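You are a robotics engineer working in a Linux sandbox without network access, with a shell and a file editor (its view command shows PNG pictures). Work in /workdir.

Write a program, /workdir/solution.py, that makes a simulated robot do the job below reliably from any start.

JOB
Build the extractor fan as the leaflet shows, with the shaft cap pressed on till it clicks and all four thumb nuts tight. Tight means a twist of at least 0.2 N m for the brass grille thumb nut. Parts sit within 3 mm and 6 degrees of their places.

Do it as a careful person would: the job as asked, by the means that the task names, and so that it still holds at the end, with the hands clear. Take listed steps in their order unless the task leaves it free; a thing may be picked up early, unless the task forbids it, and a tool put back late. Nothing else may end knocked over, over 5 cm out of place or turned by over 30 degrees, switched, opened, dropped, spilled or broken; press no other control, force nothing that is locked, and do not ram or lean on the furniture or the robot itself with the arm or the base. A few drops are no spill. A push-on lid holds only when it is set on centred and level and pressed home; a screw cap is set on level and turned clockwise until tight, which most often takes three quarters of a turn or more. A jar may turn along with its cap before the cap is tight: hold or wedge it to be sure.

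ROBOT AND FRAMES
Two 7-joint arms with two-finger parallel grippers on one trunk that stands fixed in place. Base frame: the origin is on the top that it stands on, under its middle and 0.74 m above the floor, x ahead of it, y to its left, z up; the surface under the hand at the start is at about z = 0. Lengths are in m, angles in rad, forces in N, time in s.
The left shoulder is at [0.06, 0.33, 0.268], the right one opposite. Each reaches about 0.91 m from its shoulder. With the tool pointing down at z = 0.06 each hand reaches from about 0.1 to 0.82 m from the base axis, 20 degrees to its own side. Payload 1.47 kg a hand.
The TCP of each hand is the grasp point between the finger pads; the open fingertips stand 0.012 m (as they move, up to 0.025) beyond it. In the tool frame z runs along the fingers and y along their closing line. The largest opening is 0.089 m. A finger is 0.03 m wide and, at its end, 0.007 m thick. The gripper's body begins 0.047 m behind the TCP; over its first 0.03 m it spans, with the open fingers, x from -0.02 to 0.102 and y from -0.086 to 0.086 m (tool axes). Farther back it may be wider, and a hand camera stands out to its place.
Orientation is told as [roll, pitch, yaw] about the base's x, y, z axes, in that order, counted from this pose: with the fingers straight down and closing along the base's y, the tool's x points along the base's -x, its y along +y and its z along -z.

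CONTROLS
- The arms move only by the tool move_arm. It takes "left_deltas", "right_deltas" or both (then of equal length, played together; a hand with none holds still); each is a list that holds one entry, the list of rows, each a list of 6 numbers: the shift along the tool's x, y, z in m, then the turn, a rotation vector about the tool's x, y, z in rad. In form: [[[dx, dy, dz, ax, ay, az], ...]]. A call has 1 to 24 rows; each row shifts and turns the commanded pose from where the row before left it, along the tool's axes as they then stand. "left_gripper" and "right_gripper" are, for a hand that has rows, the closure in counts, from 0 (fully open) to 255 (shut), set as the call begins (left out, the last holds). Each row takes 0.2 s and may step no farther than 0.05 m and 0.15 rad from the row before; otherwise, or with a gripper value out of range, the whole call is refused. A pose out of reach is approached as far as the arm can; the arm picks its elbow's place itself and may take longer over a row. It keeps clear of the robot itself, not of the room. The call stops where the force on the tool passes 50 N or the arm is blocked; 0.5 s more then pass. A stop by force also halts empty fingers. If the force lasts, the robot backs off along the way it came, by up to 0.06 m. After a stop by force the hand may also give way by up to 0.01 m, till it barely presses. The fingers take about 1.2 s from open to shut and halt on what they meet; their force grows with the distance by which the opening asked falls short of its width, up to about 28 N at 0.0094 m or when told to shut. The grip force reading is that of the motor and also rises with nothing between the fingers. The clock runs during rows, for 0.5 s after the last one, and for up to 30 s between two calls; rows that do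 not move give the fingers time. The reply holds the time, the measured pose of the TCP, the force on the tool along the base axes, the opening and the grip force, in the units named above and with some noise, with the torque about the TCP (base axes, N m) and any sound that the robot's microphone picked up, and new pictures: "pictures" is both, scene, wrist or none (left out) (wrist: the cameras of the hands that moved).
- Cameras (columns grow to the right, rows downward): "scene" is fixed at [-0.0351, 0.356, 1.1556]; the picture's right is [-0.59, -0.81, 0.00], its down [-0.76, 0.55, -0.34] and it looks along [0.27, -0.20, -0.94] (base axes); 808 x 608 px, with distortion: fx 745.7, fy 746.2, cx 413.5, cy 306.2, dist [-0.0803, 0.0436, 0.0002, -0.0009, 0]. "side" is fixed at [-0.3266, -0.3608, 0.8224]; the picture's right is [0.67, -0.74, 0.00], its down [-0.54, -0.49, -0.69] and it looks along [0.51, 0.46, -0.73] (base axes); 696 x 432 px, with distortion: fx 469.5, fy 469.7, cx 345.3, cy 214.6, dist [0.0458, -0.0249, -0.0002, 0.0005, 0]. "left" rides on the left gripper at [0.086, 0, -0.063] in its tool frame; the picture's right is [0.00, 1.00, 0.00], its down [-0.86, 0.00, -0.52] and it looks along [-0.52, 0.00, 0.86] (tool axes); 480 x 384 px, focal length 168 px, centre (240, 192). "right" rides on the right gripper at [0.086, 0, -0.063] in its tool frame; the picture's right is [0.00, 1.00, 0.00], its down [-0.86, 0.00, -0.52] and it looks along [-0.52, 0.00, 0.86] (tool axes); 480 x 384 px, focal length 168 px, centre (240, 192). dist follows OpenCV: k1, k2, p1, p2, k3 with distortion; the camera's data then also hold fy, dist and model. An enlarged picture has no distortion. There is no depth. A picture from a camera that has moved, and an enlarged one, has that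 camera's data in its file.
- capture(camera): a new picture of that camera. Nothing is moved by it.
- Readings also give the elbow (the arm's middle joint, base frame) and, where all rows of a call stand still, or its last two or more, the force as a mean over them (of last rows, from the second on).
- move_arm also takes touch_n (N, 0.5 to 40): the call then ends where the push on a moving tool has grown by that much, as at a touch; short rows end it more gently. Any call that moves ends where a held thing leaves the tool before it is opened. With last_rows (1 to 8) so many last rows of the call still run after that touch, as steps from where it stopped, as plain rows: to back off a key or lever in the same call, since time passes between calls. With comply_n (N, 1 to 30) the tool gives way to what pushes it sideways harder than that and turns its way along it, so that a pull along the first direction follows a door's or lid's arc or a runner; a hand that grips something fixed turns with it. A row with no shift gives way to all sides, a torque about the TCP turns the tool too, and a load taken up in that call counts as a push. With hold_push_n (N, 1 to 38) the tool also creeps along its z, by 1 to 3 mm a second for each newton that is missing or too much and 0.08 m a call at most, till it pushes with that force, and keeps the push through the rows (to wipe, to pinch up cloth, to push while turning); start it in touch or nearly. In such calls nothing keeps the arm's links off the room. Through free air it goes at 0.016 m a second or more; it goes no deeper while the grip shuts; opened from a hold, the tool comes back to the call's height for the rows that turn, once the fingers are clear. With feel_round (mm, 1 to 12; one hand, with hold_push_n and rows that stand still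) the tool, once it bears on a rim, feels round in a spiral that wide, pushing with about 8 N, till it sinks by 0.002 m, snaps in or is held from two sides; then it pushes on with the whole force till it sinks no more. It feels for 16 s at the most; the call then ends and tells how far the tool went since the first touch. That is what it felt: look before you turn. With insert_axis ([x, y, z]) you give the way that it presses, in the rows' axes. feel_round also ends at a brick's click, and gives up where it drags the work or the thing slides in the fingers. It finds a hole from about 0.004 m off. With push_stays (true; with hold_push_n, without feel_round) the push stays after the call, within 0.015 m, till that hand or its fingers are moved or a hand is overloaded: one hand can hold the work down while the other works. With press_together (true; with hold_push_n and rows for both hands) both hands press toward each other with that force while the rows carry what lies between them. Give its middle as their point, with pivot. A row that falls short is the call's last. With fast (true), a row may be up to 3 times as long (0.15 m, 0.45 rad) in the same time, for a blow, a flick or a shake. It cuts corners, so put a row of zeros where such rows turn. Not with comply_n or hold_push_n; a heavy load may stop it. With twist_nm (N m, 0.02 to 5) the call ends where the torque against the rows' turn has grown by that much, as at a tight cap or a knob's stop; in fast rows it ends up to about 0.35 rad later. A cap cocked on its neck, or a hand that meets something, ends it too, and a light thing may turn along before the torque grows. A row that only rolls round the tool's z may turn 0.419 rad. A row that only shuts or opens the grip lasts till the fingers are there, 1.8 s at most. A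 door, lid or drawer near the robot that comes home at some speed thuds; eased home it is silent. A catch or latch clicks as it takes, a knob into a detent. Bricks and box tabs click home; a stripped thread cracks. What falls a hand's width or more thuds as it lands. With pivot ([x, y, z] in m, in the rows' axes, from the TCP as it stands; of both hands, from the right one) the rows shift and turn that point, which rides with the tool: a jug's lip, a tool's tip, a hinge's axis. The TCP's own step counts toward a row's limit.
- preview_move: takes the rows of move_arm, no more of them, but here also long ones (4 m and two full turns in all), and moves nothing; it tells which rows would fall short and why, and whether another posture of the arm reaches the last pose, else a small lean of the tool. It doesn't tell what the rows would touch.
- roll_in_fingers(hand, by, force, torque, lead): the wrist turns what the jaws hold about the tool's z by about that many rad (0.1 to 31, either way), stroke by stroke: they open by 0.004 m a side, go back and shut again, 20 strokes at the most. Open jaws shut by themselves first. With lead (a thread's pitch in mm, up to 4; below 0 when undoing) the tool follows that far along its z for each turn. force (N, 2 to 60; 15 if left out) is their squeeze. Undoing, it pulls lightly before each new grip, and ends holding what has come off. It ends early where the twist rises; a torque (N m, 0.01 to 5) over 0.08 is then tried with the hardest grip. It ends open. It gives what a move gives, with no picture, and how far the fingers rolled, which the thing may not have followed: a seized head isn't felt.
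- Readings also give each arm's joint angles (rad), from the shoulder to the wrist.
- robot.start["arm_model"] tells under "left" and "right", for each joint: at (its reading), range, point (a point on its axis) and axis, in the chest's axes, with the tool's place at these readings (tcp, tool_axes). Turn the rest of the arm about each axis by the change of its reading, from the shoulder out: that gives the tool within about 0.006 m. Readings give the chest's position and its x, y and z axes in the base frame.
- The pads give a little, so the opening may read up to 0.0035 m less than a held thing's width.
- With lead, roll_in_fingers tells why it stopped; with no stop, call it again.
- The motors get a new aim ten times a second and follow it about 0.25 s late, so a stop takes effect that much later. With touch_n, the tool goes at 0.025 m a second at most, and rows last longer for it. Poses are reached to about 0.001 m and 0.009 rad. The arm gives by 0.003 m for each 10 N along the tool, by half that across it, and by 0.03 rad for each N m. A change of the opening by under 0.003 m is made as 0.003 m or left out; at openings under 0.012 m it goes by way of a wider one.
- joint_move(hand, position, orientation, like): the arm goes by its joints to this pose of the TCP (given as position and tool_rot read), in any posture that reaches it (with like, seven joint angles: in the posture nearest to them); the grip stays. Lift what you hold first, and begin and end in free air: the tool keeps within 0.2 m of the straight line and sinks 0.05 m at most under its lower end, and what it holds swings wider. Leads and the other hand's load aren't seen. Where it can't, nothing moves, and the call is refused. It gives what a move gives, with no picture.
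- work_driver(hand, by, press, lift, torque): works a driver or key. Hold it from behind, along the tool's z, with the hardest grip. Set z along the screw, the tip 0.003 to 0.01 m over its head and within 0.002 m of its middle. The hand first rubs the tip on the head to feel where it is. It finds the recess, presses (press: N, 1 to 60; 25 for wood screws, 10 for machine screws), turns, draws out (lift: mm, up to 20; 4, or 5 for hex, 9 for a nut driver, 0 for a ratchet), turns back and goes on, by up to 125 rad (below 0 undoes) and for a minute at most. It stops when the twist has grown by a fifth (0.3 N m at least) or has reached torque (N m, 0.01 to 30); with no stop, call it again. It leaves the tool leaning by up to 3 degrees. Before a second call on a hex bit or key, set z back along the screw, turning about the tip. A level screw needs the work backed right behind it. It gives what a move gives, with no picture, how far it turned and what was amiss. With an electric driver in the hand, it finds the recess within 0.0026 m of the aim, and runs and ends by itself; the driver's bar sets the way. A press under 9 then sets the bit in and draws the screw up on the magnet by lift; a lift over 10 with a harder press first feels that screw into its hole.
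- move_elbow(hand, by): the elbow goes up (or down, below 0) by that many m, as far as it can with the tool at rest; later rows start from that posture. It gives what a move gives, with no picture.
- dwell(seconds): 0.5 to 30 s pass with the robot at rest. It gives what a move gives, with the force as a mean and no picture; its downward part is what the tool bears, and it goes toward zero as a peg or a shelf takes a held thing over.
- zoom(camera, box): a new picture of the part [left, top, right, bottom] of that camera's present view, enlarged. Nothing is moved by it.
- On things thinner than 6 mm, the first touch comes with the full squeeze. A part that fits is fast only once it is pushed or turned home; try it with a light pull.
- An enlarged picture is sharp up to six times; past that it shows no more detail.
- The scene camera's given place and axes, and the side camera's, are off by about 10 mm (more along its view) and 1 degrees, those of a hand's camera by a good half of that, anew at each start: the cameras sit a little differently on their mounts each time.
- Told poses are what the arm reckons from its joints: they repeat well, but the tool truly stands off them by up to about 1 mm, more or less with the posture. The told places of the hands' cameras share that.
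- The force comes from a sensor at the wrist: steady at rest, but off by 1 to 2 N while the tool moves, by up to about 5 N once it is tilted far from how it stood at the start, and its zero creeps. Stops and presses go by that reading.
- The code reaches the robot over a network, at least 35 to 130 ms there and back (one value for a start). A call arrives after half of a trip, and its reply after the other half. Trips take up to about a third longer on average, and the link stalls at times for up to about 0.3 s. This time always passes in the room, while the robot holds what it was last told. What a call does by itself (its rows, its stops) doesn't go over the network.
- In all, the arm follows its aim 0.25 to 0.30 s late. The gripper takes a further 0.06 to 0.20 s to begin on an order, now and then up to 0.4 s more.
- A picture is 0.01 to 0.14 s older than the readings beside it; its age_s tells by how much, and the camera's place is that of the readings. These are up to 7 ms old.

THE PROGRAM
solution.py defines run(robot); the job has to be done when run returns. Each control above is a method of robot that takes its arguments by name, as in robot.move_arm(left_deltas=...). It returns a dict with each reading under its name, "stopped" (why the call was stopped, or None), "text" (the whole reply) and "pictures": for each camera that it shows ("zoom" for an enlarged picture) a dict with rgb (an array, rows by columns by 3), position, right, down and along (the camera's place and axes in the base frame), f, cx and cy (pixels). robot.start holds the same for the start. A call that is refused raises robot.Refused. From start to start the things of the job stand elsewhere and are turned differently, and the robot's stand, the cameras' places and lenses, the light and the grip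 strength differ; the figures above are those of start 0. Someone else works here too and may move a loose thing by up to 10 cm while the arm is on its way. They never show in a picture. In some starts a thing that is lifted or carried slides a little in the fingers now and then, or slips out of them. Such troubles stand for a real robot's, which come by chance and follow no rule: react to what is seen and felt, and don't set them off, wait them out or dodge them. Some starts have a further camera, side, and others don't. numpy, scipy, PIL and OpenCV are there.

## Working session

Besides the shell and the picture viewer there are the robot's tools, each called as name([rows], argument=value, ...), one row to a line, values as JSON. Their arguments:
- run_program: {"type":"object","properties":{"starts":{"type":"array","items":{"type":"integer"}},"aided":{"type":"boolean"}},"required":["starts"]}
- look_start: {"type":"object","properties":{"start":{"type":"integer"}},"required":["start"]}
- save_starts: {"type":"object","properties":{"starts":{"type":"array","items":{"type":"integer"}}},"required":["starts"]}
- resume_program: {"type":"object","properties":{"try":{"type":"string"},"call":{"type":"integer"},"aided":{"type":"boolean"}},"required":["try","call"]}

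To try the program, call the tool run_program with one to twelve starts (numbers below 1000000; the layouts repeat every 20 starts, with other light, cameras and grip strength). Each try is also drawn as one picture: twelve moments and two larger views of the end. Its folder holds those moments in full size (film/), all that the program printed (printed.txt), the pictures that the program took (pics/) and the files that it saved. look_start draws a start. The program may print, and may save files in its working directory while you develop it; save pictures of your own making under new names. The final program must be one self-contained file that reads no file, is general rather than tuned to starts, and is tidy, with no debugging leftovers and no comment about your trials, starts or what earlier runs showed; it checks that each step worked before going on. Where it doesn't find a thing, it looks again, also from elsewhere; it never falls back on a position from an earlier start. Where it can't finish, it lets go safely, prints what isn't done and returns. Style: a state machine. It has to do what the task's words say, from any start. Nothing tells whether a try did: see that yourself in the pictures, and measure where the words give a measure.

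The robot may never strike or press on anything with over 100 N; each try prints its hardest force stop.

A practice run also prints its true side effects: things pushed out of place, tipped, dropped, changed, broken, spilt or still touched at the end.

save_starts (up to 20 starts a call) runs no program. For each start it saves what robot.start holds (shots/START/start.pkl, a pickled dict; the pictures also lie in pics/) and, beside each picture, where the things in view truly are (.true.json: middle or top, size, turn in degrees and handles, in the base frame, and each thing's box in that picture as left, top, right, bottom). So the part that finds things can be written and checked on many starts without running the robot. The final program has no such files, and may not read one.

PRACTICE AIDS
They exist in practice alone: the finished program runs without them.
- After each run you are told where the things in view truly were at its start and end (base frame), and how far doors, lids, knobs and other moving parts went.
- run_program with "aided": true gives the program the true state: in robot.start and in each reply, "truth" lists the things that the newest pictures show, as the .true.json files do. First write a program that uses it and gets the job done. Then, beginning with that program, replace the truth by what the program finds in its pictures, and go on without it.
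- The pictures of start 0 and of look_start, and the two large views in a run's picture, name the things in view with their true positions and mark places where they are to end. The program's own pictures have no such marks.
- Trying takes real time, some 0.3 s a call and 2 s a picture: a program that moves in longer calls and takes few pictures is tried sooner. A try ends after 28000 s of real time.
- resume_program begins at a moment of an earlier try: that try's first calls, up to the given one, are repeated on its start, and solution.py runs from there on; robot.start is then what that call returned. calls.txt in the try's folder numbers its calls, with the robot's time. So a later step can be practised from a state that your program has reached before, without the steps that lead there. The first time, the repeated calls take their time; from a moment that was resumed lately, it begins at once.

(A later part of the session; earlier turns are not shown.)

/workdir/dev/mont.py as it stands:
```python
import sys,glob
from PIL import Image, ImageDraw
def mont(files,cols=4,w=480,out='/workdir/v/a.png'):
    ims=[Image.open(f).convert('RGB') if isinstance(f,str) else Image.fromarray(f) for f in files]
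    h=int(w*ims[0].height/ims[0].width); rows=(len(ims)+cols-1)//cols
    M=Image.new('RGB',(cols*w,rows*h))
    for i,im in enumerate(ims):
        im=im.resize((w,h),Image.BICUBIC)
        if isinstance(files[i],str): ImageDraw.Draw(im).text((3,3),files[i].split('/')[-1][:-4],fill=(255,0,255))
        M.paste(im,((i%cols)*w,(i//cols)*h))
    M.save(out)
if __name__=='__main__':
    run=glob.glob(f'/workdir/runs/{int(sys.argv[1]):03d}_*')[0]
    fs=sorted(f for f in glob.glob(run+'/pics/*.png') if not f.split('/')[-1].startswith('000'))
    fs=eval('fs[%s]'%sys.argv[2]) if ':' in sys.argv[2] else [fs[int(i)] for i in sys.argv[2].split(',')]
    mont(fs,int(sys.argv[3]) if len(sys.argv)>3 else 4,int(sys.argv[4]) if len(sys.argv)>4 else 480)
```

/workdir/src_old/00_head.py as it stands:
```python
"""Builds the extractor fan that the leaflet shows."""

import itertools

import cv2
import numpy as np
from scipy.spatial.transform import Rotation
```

View /workdir/v/a.png

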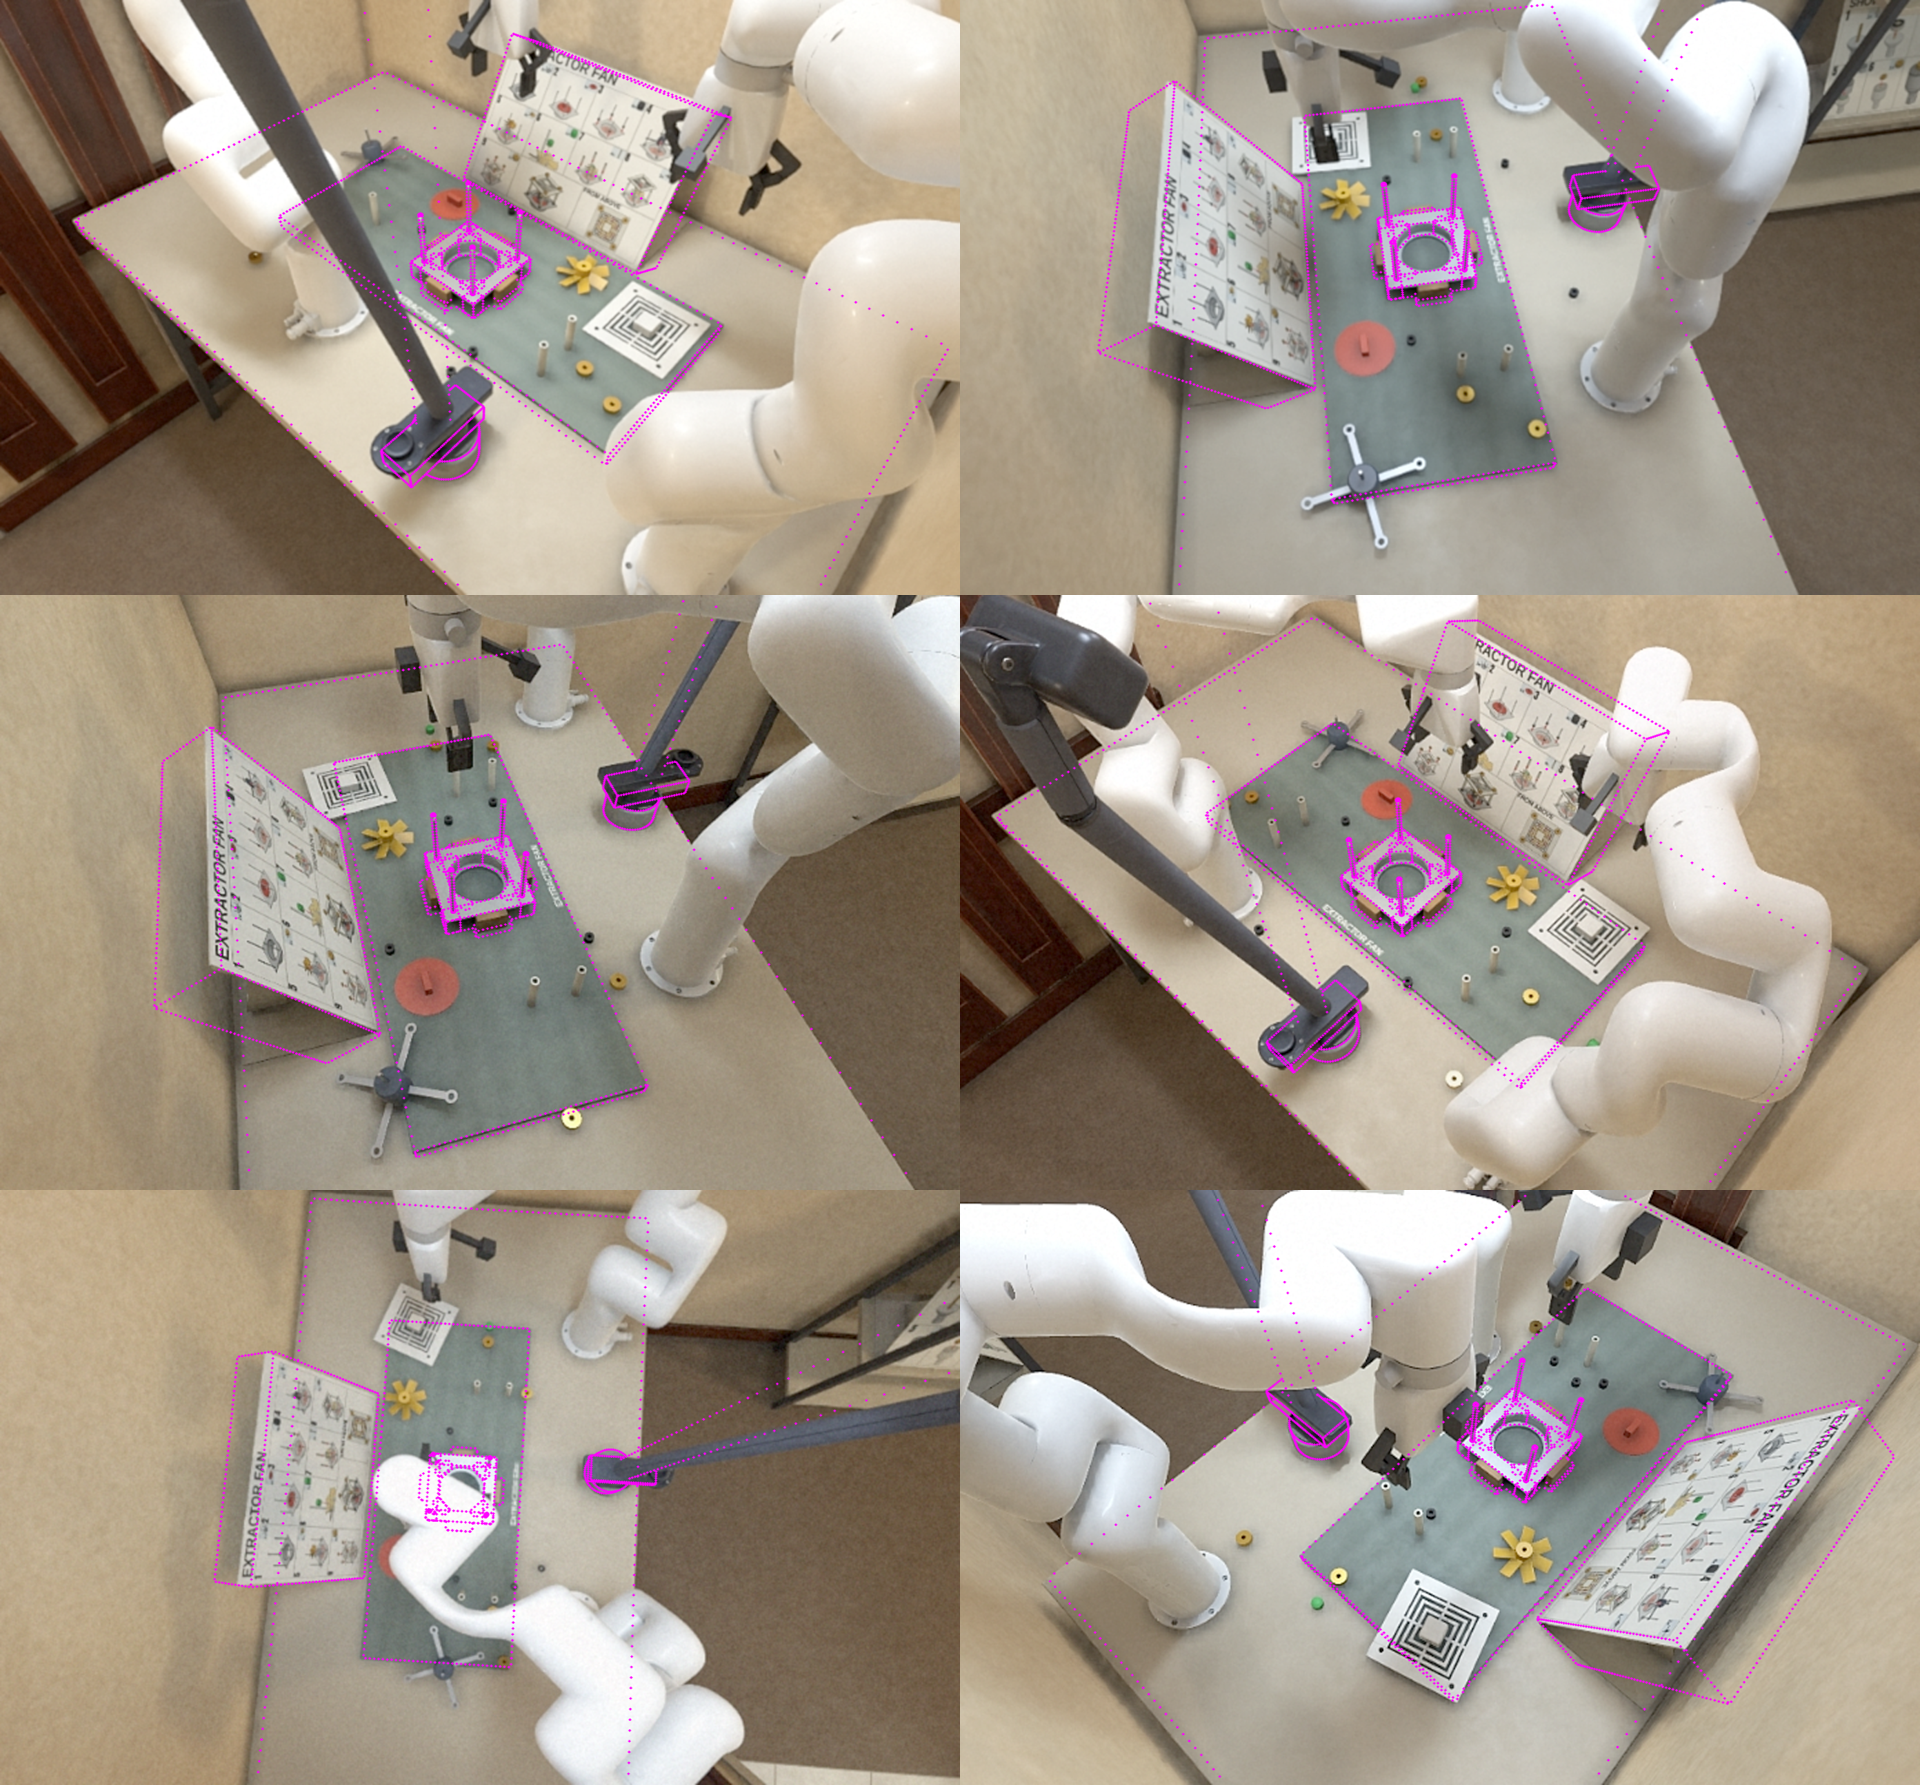

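```bash
cd /workdir && ls -la src dev runs && cat src/00_head.py src/10_geometry.py
```

```text
dev:
total 80
drwxr-xr-x  2 agent agent 4096 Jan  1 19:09 .
drwxr-xr-x 10 agent agent 4096 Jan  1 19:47 ..
-rw-r--r--  1 agent agent 2258 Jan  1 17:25 armfit.py
-rw-r--r--  1 agent agent 1004 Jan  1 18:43 common.py
-rw-r--r--  1 agent agent 1058 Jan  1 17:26 e1.py
-rw-r--r--  1 agent agent 2098 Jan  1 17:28 e2.py
-rw-r--r--  1 agent agent 2513 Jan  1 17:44 e3.py
-rw-r--r--  1 agent agent 3853 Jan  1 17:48 e4.py
-rw-r--r--  1 agent agent 2060 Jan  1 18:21 e5.py
-rw-r--r--  1 agent agent  896 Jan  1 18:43 e6.py
-rw-r--r--  1 agent agent 2458 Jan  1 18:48 e7.py
-rw-r--r--  1 agent agent 1659 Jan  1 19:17 e8.py
-rw-r--r--  1 agent agent 3846 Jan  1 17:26 exp_base.py
-rw-r--r--  1 agent agent 1056 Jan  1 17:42 f1.py
-rw-r--r--  1 agent agent 3987 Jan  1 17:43 f2.py
-rw-r--r--  1 agent agent 1738 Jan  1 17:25 kin0.py
-rw-r--r--  1 agent agent 2980 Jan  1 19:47 lib.py
-rw-r--r--  1 agent agent  952 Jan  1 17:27 mont.py
-rwxr-xr-x  1 agent agent  192 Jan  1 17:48 pr.sh
-rw-r--r--  1 agent agent 1163 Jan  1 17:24 util.py

runs:
total 52
drwxr-xr-x 13 agent agent 4096 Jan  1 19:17 .
drwxr-xr-x 10 agent agent 4096 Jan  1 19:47 ..
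drwxr-xr-x  3 agent agent 4096 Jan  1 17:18 002_start1
drwxr-xr-x  4 agent agent 4096 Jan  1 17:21 003_start3
drwxr-xr-x  4 agent agent 4096 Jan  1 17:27 004_start3
drwxr-xr-x  4 agent agent 4096 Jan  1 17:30 005_start3
drwxr-xr-x  4 agent agent 4096 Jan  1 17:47 006_start3
drwxr-xr-x  4 agent agent 4096 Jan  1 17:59 007_start3
drwxr-xr-x  4 agent agent 4096 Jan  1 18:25 008_start3
drwxr-xr-x  4 agent agent 4096 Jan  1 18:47 009_start3
drwxr-xr-x  4 agent agent 4096 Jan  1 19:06 010_start3
drwxr-xr-x  4 agent agent 4096 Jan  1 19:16 011_start3
drwxr-xr-x  4 agent agent 4096 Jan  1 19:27 012_start3

src:
total 40
drwxr-xr-x  2 agent agent 4096 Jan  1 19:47 .
drwxr-xr-x 10 agent agent 4096 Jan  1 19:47 ..
-rw-r--r--  1 agent agent  561 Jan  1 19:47 00_head.py
-rw-r--r--  1 agent agent 9452 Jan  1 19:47 10_geometry.py
-rw-r--r--  1 agent agent 4813 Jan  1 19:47 20_parts.py
-rw-r--r--  1 agent agent 6590 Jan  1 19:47 30_vision.py
"""Builds the extractor fan that the leaflet shows.

The hand cameras are calibrated on the fan's frame, the bench is searched for the parts, and a
state machine (class Job) then picks, fits and checks them one by one in the leaflet's order.
Lengths are in m, angles in rad, forces in N. A part's origin is the middle of its underside.
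"""

import functools
import itertools
from collections import namedtuple
from dataclasses import dataclass

import cv2
import numpy as np
from scipy.optimize import least_squares
from scipy.spatial.transform import Rotation
# ---------------------------------------------------------------- geometry

X, Y, Z = np.eye(3)
TOOL_DOWN = np.diag([-1.0, 1.0, -1.0])
norm = np.linalg.norm


def vec(*v):
    return np.array(v, float)


def unit(v):
    return v / np.maximum(norm(v, axis=-1, keepdims=True), 1e-12)


def flat(v):
    return v * (1, 1, 0)


def heading(a):
    return vec(np.cos(a), np.sin(a), 0)


def angle(a, b):
    return float(np.arccos(np.clip(unit(a) @ unit(b), -1, 1)))


def wrap(a, period=2 * np.pi):
    return (a + period / 2) % period - period / 2


def around(count):
    return np.arange(count) * 2 * np.pi / count


def turn(v):
    """The rotation matrix of a rotation vector."""
    return cv2.Rodrigues(np.asarray(v, float))[0]


def turn_of(R):
    """The rotation vector of a rotation matrix."""
    return Rotation.from_matrix(R).as_rotvec()


def tipping(a, b):
    """The rotation vector of the shortest turn from direction a to direction b."""
    axis = np.cross(a, b)
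    if norm(axis) < 1e-9:
        axis = np.cross(a, X if abs(a[0]) < 0.9 else Y)
    return unit(axis) * angle(a, b)


class Pose:
    """A place p and axes R (columns)."""

    def __init__(self, p=(0, 0, 0), R=np.eye(3)):
        self.p, self.R = np.array(p, float), np.array(R, float)

    def __matmul__(self, other):
        return Pose(self.out(other.p), self.R @ other.R)

    def inv(self):
        return Pose(-self.p @ self.R, self.R.T)

    def out(self, points):
        return np.asarray(points, float) @ self.R.T + self.p

    def into(self, points):
        return (np.asarray(points, float) - self.p) @ self.R

    def shifted(self, d):
        return Pose(self.p + d, self.R)

    def turned(self, v, about=None):
        about = self.p if about is None else about
        return Pose(about + turn(v) @ (self.p - about), turn(v) @ self.R)

    def towards(self, other, share):
        step = turn_of(other.R @ self.R.T)
        return Pose(self.p + share * (other.p - self.p), turn(share * step) @ self.R)

    def turn_to(self, other):
        return float(norm(turn_of(self.R.T @ other.R)))

    @property
    def axis(self):
        return self.R[:, 2]

    @property
    def yaw(self):
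        return float(np.arctan2(self.R[1, 0], self.R[0, 0]))

    @property
    def tilt(self):
        return angle(self.axis, Z)


def upright(p, yaw=0.0):
    return Pose(p, turn(Z * yaw))


def pointing_down(yaw, pitch=0.0):
    """Tool axes with the fingers down; a positive pitch lifts the camera's side."""
    return turn(Z * yaw) @ turn(Y * pitch) @ TOOL_DOWN


# ---------------------------------------------------------------- solids
# Each solid gives its edges as seen from an eye (rows of point and tangent), tells which
# points it hides from that eye, and gives the distance of points from it.

def ring(centre, r, step, u=X, v=Y):
    a = around(int(np.clip(2 * np.pi * r / step, 12, 160)))[:, None]
    return np.hstack([centre + r * (np.cos(a) * u + np.sin(a) * v), np.cos(a) * v - np.sin(a) * u])


def line(a, b, step):
    n = int(min(norm(b - a) / step, 60))
    t = ((np.arange(n) + 0.5) / max(n, 1))[:, None]
    return np.hstack([a + t * (b - a), np.tile(unit(b - a), (n, 1))])


def crossing(o, d, r):
    """The range of t over which o + t d lies within r of the origin; empty if it never does."""
    a = (d ** 2).sum(-1) + 1e-15
    b = (d * o).sum(-1) / a
    half = np.sqrt(np.maximum(b * b - ((o ** 2).sum(-1) - r ** 2) / a, 0))
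    return np.maximum(-b - half, 0), np.minimum(half - b, 1)


def beyond(excess):
    """The signed distance from a solid, given how far a point lies past each of its bounds."""
    return norm(np.maximum(excess, 0), axis=-1) + np.minimum(excess.max(-1), 0)


class Cylinder:
    def __init__(self, diameter, z0, z1, at=(0, 0), rims=(True, True)):
        self.r, self.ends, self.rims = diameter / 2, vec(z0, z1), list(rims)
        self.c = vec(at[0], at[1], 0)
        self.points = np.vstack([ring(self.c + Z * z, self.r, 0.004)[:, :3] for z in self.ends])

    def edges(self, eye, step):
        found = [ring(self.c + Z * z, self.r, step) for z in self.ends[self.rims]]
        d = flat(eye - self.c)
        for sign in (-1, 1) if norm(d) > 1.05 * self.r else ():
            a = np.arctan2(d[1], d[0]) + sign * np.arccos(self.r / norm(d))
            foot = self.c + self.r * heading(a)
            found.append(line(foot + Z * self.ends[0], foot + Z * self.ends[1], step))
        return found

    def hides(self, eye, points, grow):
        o, d = eye - self.c, points - eye
        first, last = crossing(o[:2], d[:, :2], self.r + grow)
        t = (self.ends + (-grow, grow) - o[2])[:, None] / (d[:, 2] + 1e-15)
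        return np.maximum(first, t.min(0)) < np.minimum(last, t.max(0))

    def distance(self, points):
        radial = norm((points - self.c)[:, :2], axis=1) - self.r
        axial = np.maximum(self.ends[0] - points[:, 2], points[:, 2] - self.ends[1])
        return beyond(np.stack([radial, axial], 1))


class Box:
    def __init__(self, low, high, frame=Pose()):
        self.ends, self.frame = np.sort([low, high], axis=0), frame
        corners = frame.out(list(itertools.product(*self.ends.T)))
        self.lines = [(corners[i], corners[i | bit]) for i in range(8) for bit in (1, 2, 4)
                      if not i & bit]
        self.points = np.vstack([corners] + [e[:, :3] for e in self.edges(None, 0.006)])

    def edges(self, eye, step):
        return [line(a, b, step) for a, b in self.lines]

    def hides(self, eye, points, grow):
        d = (points - eye) @ self.frame.R + 1e-15
        t = (self.ends + [[-grow], [grow]] - self.frame.into(eye))[:, None] / d
        return np.maximum(t.min(0).max(1), 0) < np.minimum(t.max(0).min(1), 1)

    def distance(self, points):
        local = self.frame.into(points)
        return beyond(np.maximum(self.ends[0] - local, local - self.ends[1]))


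class Dome:
    """A flattened ball on the part's axis."""

    def __init__(self, diameter, z, rise):
        self.c, self.size = Z * z, vec(diameter / 2, diameter / 2, rise)
        self.points = vec(self.c + Z * rise)

    def edges(self, eye, step):
        o = (eye - self.c) / self.size
        axes = turn(tipping(Z, o)).T
        rim = ring(o / (o @ o), np.sqrt(1 - 1 / (o @ o)), step / self.size[0], axes[0], axes[1])
        return [np.hstack([self.c + rim[:, :3] * self.size, unit(rim[:, 3:] * self.size)])]

    def hides(self, eye, points, grow):
        size = self.size + grow
        return np.less(*crossing((eye - self.c) / size, (points - eye) / size, 1))

    def distance(self, points):
        d = points - self.c
        return norm(d, axis=1) * (1 - 1 / (norm(d / self.size, axis=1) + 1e-9))


class Mouth:
    """The rim of a hole: an edge that hides nothing."""

    def __init__(self, diameter, z, at=(0, 0)):
        self.c, self.r = vec(at[0], at[1], z), diameter / 2
        self.points = np.zeros((0, 3))

    def edges(self, eye, step):
        return [ring(self.c, self.r, step)]

    def hides(self, eye, points, grow):
        return np.zeros(len(points), bool)

    def distance(self, points):
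        return np.ones(len(points))


class Balls:
    def __init__(self, centres, radii):
        self.points, self.radii = centres, radii

    def hides(self, eye, points, grow):
        o = (eye - self.points)[:, None]
        return np.less(*crossing(o, points - eye, self.radii[:, None] + grow)).any(0)

    def distance(self, points):
        return (norm(points[:, None] - self.points, axis=2) - self.radii).min(1)


class Shape:
    """Solids that form one rigid body."""

    def __init__(self, *solids):
        self.solids = solids
        self.points = np.vstack([s.points for s in solids])
        self.centre = (self.points.min(0) + self.points.max(0)) / 2
        self.radius = norm(self.points - self.centre, axis=1).max()

    def edges(self, eye, step):
        return np.vstack([e for s in self.solids for e in s.edges(eye, step)])

    def hides(self, eye, points, grow=0.0):
        return np.any([s.hides(eye, points, grow) for s in self.solids], axis=0)

    def distance(self, points):
        return np.min([s.distance(points) for s in self.solids], axis=0)


class Thing:
    """A shape at a pose; kind is set if it is one of the fan's parts."""

    def __init__(self, shape, pose=Pose(), kind=None):
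        self.shape, self.pose, self.kind = shape, pose, kind

    def at(self, pose):
        return Thing(self.shape, pose, self.kind)

    @property
    def middle(self):
        return self.pose.out(self.shape.centre)

    @property
    def points(self):
        return self.pose.out(self.shape.points)

    @property
    def foot(self):
        return self.points[:, 2].min()

    def hides(self, eye, points, grow=0.0):
        return self.shape.hides(self.pose.into(eye), self.pose.into(points), grow)

    def distance(self, points):
        return self.shape.distance(self.pose.into(points))

    def gap(self, other, enough=0.03):
        """The distance to another thing, or enough if it is more than that."""
        least = enough
        for a, b in ((self, other), (other, self)):
            if norm(a.middle - b.middle) < a.shape.radius + b.shape.radius + enough:
                points = a.points
                points = points[norm(points - b.middle, axis=1) < b.shape.radius + enough]
                least = min(least, b.distance(points).min(initial=enough))
        return least
```

```bash
cd /workdir && cat src/20_parts.py src/30_vision.py && cat dev/lib.py
```

```text
# ---------------------------------------------------------------- the fan and the bench

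STUDS = [vec(a, b, 0) * 0.058 for a, b in ((1, 1), (-1, 1), (-1, -1), (1, -1))]
MAT_TOP = 0.009
PLATE_TOP = 0.036       # this and all heights of the build count from the frame's underside
STUD_TIP = 0.142
SHAFT_TIP = 0.111


@dataclass(eq=False)
class Kind:
    """One sort of part: its shape, how it is held, and where it goes."""

    name: str
    shape: Shape
    colour: str
    width: float            # across the fingers
    tips: float             # height of the fingertips on the part, in a straight grip
    pinch: float            # height of the middle of what the pads bear on
    seat: float             # its height in the finished fan
    entry: float            # its height where it first meets what it slips on to
    sides: int = 0          # the ways in which it can be gripped and fitted; 0 if it is round
    repeats: int = 0        # how often its look repeats in a turn; 0 if it is round
    count: int = 1
    squeeze: float = 0.0    # the opening that holds it; 0 is the full grip
    settles: float = 0.15   # the lean from which it falls back upright
    either_end: bool = False

    def at(self, pose):
        return Thing(self.shape, pose, self)


def spoke(a):
    return Pose(R=turn(Z * a))


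def blade(a):
    return Box((0.012, -0.012, -0.001), (0.047, 0.012, 0.001),
               Pose(Z * 0.0065, turn(Z * a) @ turn(X * 0.45)))


FRAME = Shape(
    Box((-0.075, -0.075, PLATE_TOP - 0.004), (0.075, 0.075, PLATE_TOP)), Mouth(0.102, PLATE_TOP),
    *[Cylinder(0.006, PLATE_TOP, STUD_TIP - 0.0012, s, (False, False)) for s in STUDS],
    *[Mouth(0.0036, STUD_TIP, s) for s in STUDS])
FRAME_BULK = Shape(
    *[Box((0.051, -0.075, 0), (0.075, 0.075, PLATE_TOP), spoke(a)) for a in around(4)],
    *[Box((0.051, -0.02, 0), (0.07, 0.02, PLATE_TOP), spoke(a + np.pi / 4)) for a in around(4)],
    *[Box((0.07, -0.03, 0), (0.095, 0.03, 0.02), spoke(a)) for a in around(4)],
    *[Cylinder(0.006, PLATE_TOP, STUD_TIP, s) for s in STUDS])

FLAP = Kind("flap", Shape(
    Cylinder(0.098, 0, 0.003), Box((-0.006, -0.0165, 0.003), (0.006, 0.0165, 0.021))),
    "red", width=0.012, tips=0.006, pinch=0.014, seat=0.010, entry=PLATE_TOP, sides=2, repeats=2)
GROMMET = Kind("grommet", Shape(Cylinder(0.016, 0, 0.012), Mouth(0.0068, 0), Mouth(0.0068, 0.012)),
               "black", width=0.016, tips=0.0025, pinch=0.006, seat=PLATE_TOP, entry=STUD_TIP,
               count=4, squeeze=0.0148, settles=0.45, either_end=True)
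MOTOR = Kind("motor", Shape(
    Cylinder(0.044, 0, 0.039), Cylinder(0.006, 0.039, 0.0738, rims=(False, False)),
    Mouth(0.0036, 0.075),
    *[Box((0.02, -0.005, 0.012), (0.075, 0.005, 0.016), spoke(a + np.pi / 4)) for a in around(4)],
    *[Cylinder(0.017, 0.012, 0.016, s) for s in STUDS], *[Mouth(0.0082, 0.016, s) for s in STUDS]),
    "blue", width=0.044, tips=0.019, pinch=0.029, seat=PLATE_TOP, entry=STUD_TIP - 0.012,
    sides=4, repeats=4)
IMPELLER = Kind("impeller", Shape(
    Cylinder(0.026, 0, 0.026), Mouth(0.008, 0.026), *[blade(a) for a in around(7)]),
    "yellow", width=0.026, tips=0.016, pinch=0.021, seat=0.078, entry=SHAFT_TIP, repeats=7)
CAP = Kind("cap", Shape(Cylinder(0.018, 0, 0.012), Dome(0.018, 0.012, 0.003), Mouth(0.007, 0)),
           "green", width=0.018, tips=0.004, pinch=0.007, seat=0.105, entry=SHAFT_TIP, settles=0.4)
SLEEVE = Kind("sleeve", Shape(Cylinder(0.013, 0, 0.072), Mouth(0.0068, 0), Mouth(0.0068, 0.072)),
              "cream", width=0.013, tips=0.047, pinch=0.058, seat=0.052, entry=STUD_TIP, count=4,
              settles=0.0, either_end=True)
GRILLE = Kind("grille", Shape(
    Box((-0.075, -0.075, 0), (0.075, 0.075, 0.004)), *[Mouth(0.0075, 0.004, s) for s in STUDS],
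    Box((-0.017, -0.017, 0.004), (0.017, 0.017, 0.02))),
    "white", width=0.034, tips=0.007, pinch=0.013, seat=0.124, entry=STUD_TIP, sides=4, repeats=4)
NUT = Kind("nut", Shape(Cylinder(0.014, 0, 0.004), Cylinder(0.0257, 0.004, 0.014),
                        Mouth(0.007, 0), Mouth(0.008, 0.014)),
           "brass", width=0.025, tips=0.004, pinch=0.009, seat=0.129, entry=STUD_TIP, count=4,
           settles=0.35)
LEAFLET_ORDER = (FLAP, GROMMET, MOTOR, IMPELLER, CAP, SLEEVE, GRILLE, NUT)

# The bench's fixtures, counted from the point of its top under the frame.
MAT = Box((-0.135, -0.39, -0.02), (0.195, 0.39, MAT_TOP))
TOP = Box((-0.405, -0.68, -0.04), (0.405, 0.68, 0))
WALLS = (Box((0.405, -1, -0.1), (0.7, 1, 1.5)), Box((-0.8, 0.695, -0.1), (0.5, 1, 1.5)),
         Box((-0.8, -1, -0.1), (0.5, -0.695, 1.5)))
LEAFLET = Box((0, -0.215, 0), (0.1, 0.215, 0.3), Pose(X * 0.21, turn(Y * 0.5)))
MAST = Shape(Cylinder(0.095, 0, 0.05), Box((-0.09, -0.027, 0.05), (0.05, 0.027, 0.08)),
             Cylinder(0.045, 0.05, 1.2, (-0.02, 0)))
# ---------------------------------------------------------------- pictures

class View:
    """A picture, the camera's pose, and what may stand in front of the things in it."""

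    def __init__(self, picture, mount=Pose(), covers=(), gains=1.0):
        self.rgb = np.ascontiguousarray(picture["rgb"], np.uint8)
        axes = np.array([picture[k] for k in ("right", "down", "along")], float).T
        self.told = Pose(picture["position"], axes)
        self.camera = self.told @ mount
        self.f = vec(picture["f"], picture.get("fy", picture["f"]))
        self.centre = vec(picture["cx"], picture["cy"]) - 0.5
        self.dist = picture.get("dist")
        self.size = vec(self.rgb.shape[1], self.rgb.shape[0])
        self.covers = list(covers)
        self.tone = cv2.GaussianBlur((self.rgb * gains).astype(np.float32), (0, 0), 0.8)

    def project(self, points):
        c = self.camera.into(points)
        xy = c[..., :2] / np.maximum(c[..., 2:], 1e-4)
        if self.dist is not None:
            r2 = np.minimum((xy ** 2).sum(-1, keepdims=True), 2.5)
            xy = xy * (1 + self.dist[0] * r2 + self.dist[1] * r2 ** 2)
        return xy * self.f + self.centre

    def rays(self, uv):
        """The directions through pixels of a picture without distortion."""
        xy = (np.asarray(uv, float) - self.centre) / self.f
        return unit(np.insert(xy, 2, 1, axis=-1) @ self.camera.R.T)

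    def on_level(self, uv, z):
        ray = self.rays(uv)
        return self.camera.p + ray * (z - self.camera.p[2]) / np.minimum(ray[..., 2:], -1e-3)

    def pixel(self, point):
        """The size of a pixel at that point, in m."""
        return max(self.camera.into(point)[2], 0.02) / self.f[0]

    def shows(self, points, margin=3):
        uv = self.project(points)
        seen = ((uv > margin) & (uv < self.size - 1 - margin)).all(-1)
        for cover in self.covers:
            seen[seen] = ~cover.hides(self.camera.p, points[seen], 0.0007)
        return seen

    def outline(self, thing, spacing=5):
        """The edge points of a thing that should show, and their tangents (base frame)."""
        eye = thing.pose.into(self.camera.p)
        edges = thing.shape.edges(eye, spacing * self.pixel(thing.middle))
        towards = unit(eye - edges[:, :3])
        keep = ~thing.shape.hides(eye, edges[:, :3] + 0.0006 * towards, -0.0001)
        keep &= np.abs((towards * edges[:, 3:]).sum(1)) < 0.97
        points, tangents = thing.pose.out(edges[keep, :3]), edges[keep, 3:] @ thing.pose.R.T
        seen = self.shows(points)
        return points[seen], tangents[seen]

    def find_edges(self, points, tangents, reach):
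        """Looks across the outline for the likeliest edge within reach of each point.

        Gives the direction of each search, how far along it the edge lies, and its clearness.
        """
        uv = self.project(points)
        along = unit(self.project(points + 1e-4 * tangents) - uv)
        across = along[:, ::-1] * (1, -1)
        slant = np.stack([((self.project(points + 1e-4 * d) - uv) * across).sum(1) / 1e-4
                          for d in (X, Y, Z)], 1)
        reach = max(reach / self.pixel(points.mean(0)), 2.0)
        step = max(0.5, reach / 14)
        offsets = np.arange(-reach - 2 * step, reach + 2.5 * step, step)
        at = uv[:, None] + across[:, None] * offsets[:, None]
        tone = sum(sample(self.tone, at + k * along[:, None]) for k in (-1.5, 0, 1.5)) / 3
        level = tone.mean((1, 2))[:, None] + 20
        slope = norm(np.gradient(tone, axis=1), axis=2) / level / min(step, 1.5)
        a, b, c = slope[:, :-2], slope[:, 1:-1], slope[:, 2:]
        clearness = np.where((b >= a) & (b > c), b ** 2 / (b ** 2 + 0.04 ** 2), 0)
        i, k = np.arange(len(uv)), (clearness * np.exp(-(offsets[1:-1] / reach) ** 2)).argmax(1)
        fine = 0.5 * (a - c)[i, k] / np.minimum((a - 2 * b + c)[i, k], -1e-9)
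        found = offsets[k + 1] + step * np.clip(fine, -1, 1)
        return unit(slant), found / norm(slant, axis=1), clearness[i, k]


def sample(image, uv):
    uv = np.clip(uv, -10, 4000).astype(np.float32)
    return cv2.remap(image, uv[..., 0], uv[..., 1], cv2.INTER_LINEAR,
                     borderMode=cv2.BORDER_REPLICATE)


# ---------------------------------------------------------------- fitting shapes to pictures

Fit = namedtuple("Fit", "thing score")


def leeway(shift, swing, axes=np.eye(3)):
    """How far a pose may be off along and about these axes: its columns are such errors."""
    return np.kron(np.eye(2), axes) * np.r_[np.broadcast_to(shift, 3), np.broadcast_to(swing, 3)]


def fit_edges(views, guess, free, reach):
    """Moves a thing, within its leeway, till its outline lies on the edges in the views."""
    x, thing, pivot = np.zeros(6), guess, guess.middle
    for reach in np.r_[np.geomspace(reach, 0.0006, 6), 0.0005]:
        rows, offsets, weights, scales = [], [], [], []
        for view in views:
            points, tangents = view.outline(thing)
            if len(points) < 4:
                continue
            across, offset, clearness = view.find_edges(points, tangents, reach)
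            pixel = view.pixel(pivot)
            rows.append(np.hstack([across, np.cross(points - thing.middle, across)]) @ free)
            offsets.append(offset)
            noise = np.hypot(0.5 * pixel, 0.0001 + reach / 8)
            weights.append(clearness * min(1, 60 / len(points)) / noise ** 2)
            scales.append(np.full(len(points), max(reach / 3, 0.7 * pixel)))
        if not rows:
            return Fit(guess, 0.0)
        J, offset, weight, scale = map(np.concatenate, (rows, offsets, weights, scales))
        step = np.zeros(6)
        for strictness in (0.3, 1, 1, 1):
            w = weight / (1 + ((offset - J @ step) / scale) ** 2) ** strictness
            step = np.linalg.solve(J.T @ (J * w[:, None]) + np.eye(6), J.T @ (w * offset) - x)
        x += step
        twist = free @ x
        thing = guess.at(guess.pose.turned(twist[3:], pivot).shifted(twist[:3]))
    return Fit(thing, edge_score(views, thing))


def edge_score(views, thing):
    """The share of a thing's outline that lies on clear edges."""
    marks = []
    for view in views:
        points, tangents = view.outline(thing)
        if len(points) >= 4:
            near = np.hypot(0.00035, 0.9 * view.pixel(thing.middle))
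            _, offset, clearness = view.find_edges(points, tangents, 1.5 * near)
            marks.append(np.sqrt(clearness) * np.exp(-0.5 * (offset / near) ** 2))
    return float(np.concatenate(marks).mean()) if marks else 0.0
import glob,sys,os,pickle,json,time
_src=''.join(open(f).read()+'\n\n' for f in sorted(glob.glob('/workdir/src/*.py')))
open('/tmp/_all.py','w').write(_src)
exec(compile(_src,'/tmp/_all.py','exec'))
from PIL import Image
sys.path.insert(0,'/workdir/dev')
from mont import mont
np.set_printoptions(precision=4,suppress=True,linewidth=200)
def draw(v,things,scale=2,text='',gamma=0.7,spacing=5):
    im=cv2.resize(v.rgb,None,fx=scale,fy=scale,interpolation=cv2.INTER_CUBIC)
    im=np.clip(255*(im/255.)**gamma,0,255).astype('u1')
    for t in things:
        for u in v.project(v.outline(t,spacing)[0]):
            cv2.circle(im,tuple(np.round(((u+0.5)*scale-0.5)*8).astype(int).tolist()),10,(255,0,255),-1,cv2.LINE_AA,3)
    if text: cv2.putText(im,text,(5,16*scale),0,0.5*scale,(0,255,255),scale)
    return im
def dimfit(make,x0,steps,reaches=(12,8,6,4,3,2,2,1.5,1.5),free=None,verbose=True):
    """make(x)-> list of (view,thing). reach in px."""
    from scipy.spatial import cKDTree
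    x=np.array(x0,float); free=list(range(len(x))) if free is None else free
    for reach in reaches:
        obs=[]
        for v,t in make(x):
            P,T=v.outline(t)
            if len(P)<4: obs.append(None); continue
            px=v.pixel(t.middle); n,off,w=v.find_edges(P,T,reach*px)
            obs.append((P,n,off/px,w,t.pose.into(P),T@t.pose.R,px,v.camera))
        def res(x):
            out=[]
            for (v,t),o in zip(make(x),obs):
                if o is None: continue
                al=t.shape.edges(t.pose.into(v.camera.p),o[6])
                _,i=cKDTree(np.hstack([al[:,:3],al[:,3:]*0.02])).query(np.hstack([o[4],o[5]*0.02]))
                a=al[i]; P=a[:,:3]+a[:,3:]*((o[4]-a[:,:3])*a[:,3:]).sum(1,keepdims=True)
                P=o[7].out(v.camera.into(t.pose.out(P)))
                out.append(((P-o[0])*o[1]).sum(1)/o[6])
            return np.concatenate(out)
        E=np.eye(len(x))
        J=np.stack([(res(x+E[k]*steps[k])-res(x-E[k]*steps[k]))/(2*steps[k]) for k in free],1)
        off=np.concatenate([o[2] for o in obs if o]); w=np.concatenate([o[3] for o in obs if o]); d=np.zeros(len(free))
        for it in range(6):
            r=off-J@d; W=w/(1+(r/(reach/3))**2)**(1 if it else 0.3)
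            A=J.T@(J*W[:,None])+np.diag(1/(np.array(steps)[free]*20)**2); d=np.linalg.solve(A,J.T@(W*off))
        x[free]+=d
    if verbose: print('rms',np.sqrt((W*r*r).sum()/W.sum()).round(2),'inl',(w*(abs(r)<1)).mean().round(2),len(r))
    return x
def start(s): return pickle.load(open(f'/workdir/shots/{s}/start.pkl','rb'))
def truth(s): return json.load(open(f'/workdir/shots/{s}/pics/000_scene.true.json'))['things']
def frame_xy(s):
    T=[]
    for c in ('scene','side','left','right'):
        f=f'/workdir/shots/{s}/pics/000_{c}.true.json'
        if os.path.exists(f): T+=json.load(open(f))['things']
    sl=np.unique(np.array([t['centre'] for t in T if 'sleeve' in t['name']]),axis=0)
    return np.r_[(sl.min(0)+sl.max(0))[:2]/2+[0.055,0],0]
```

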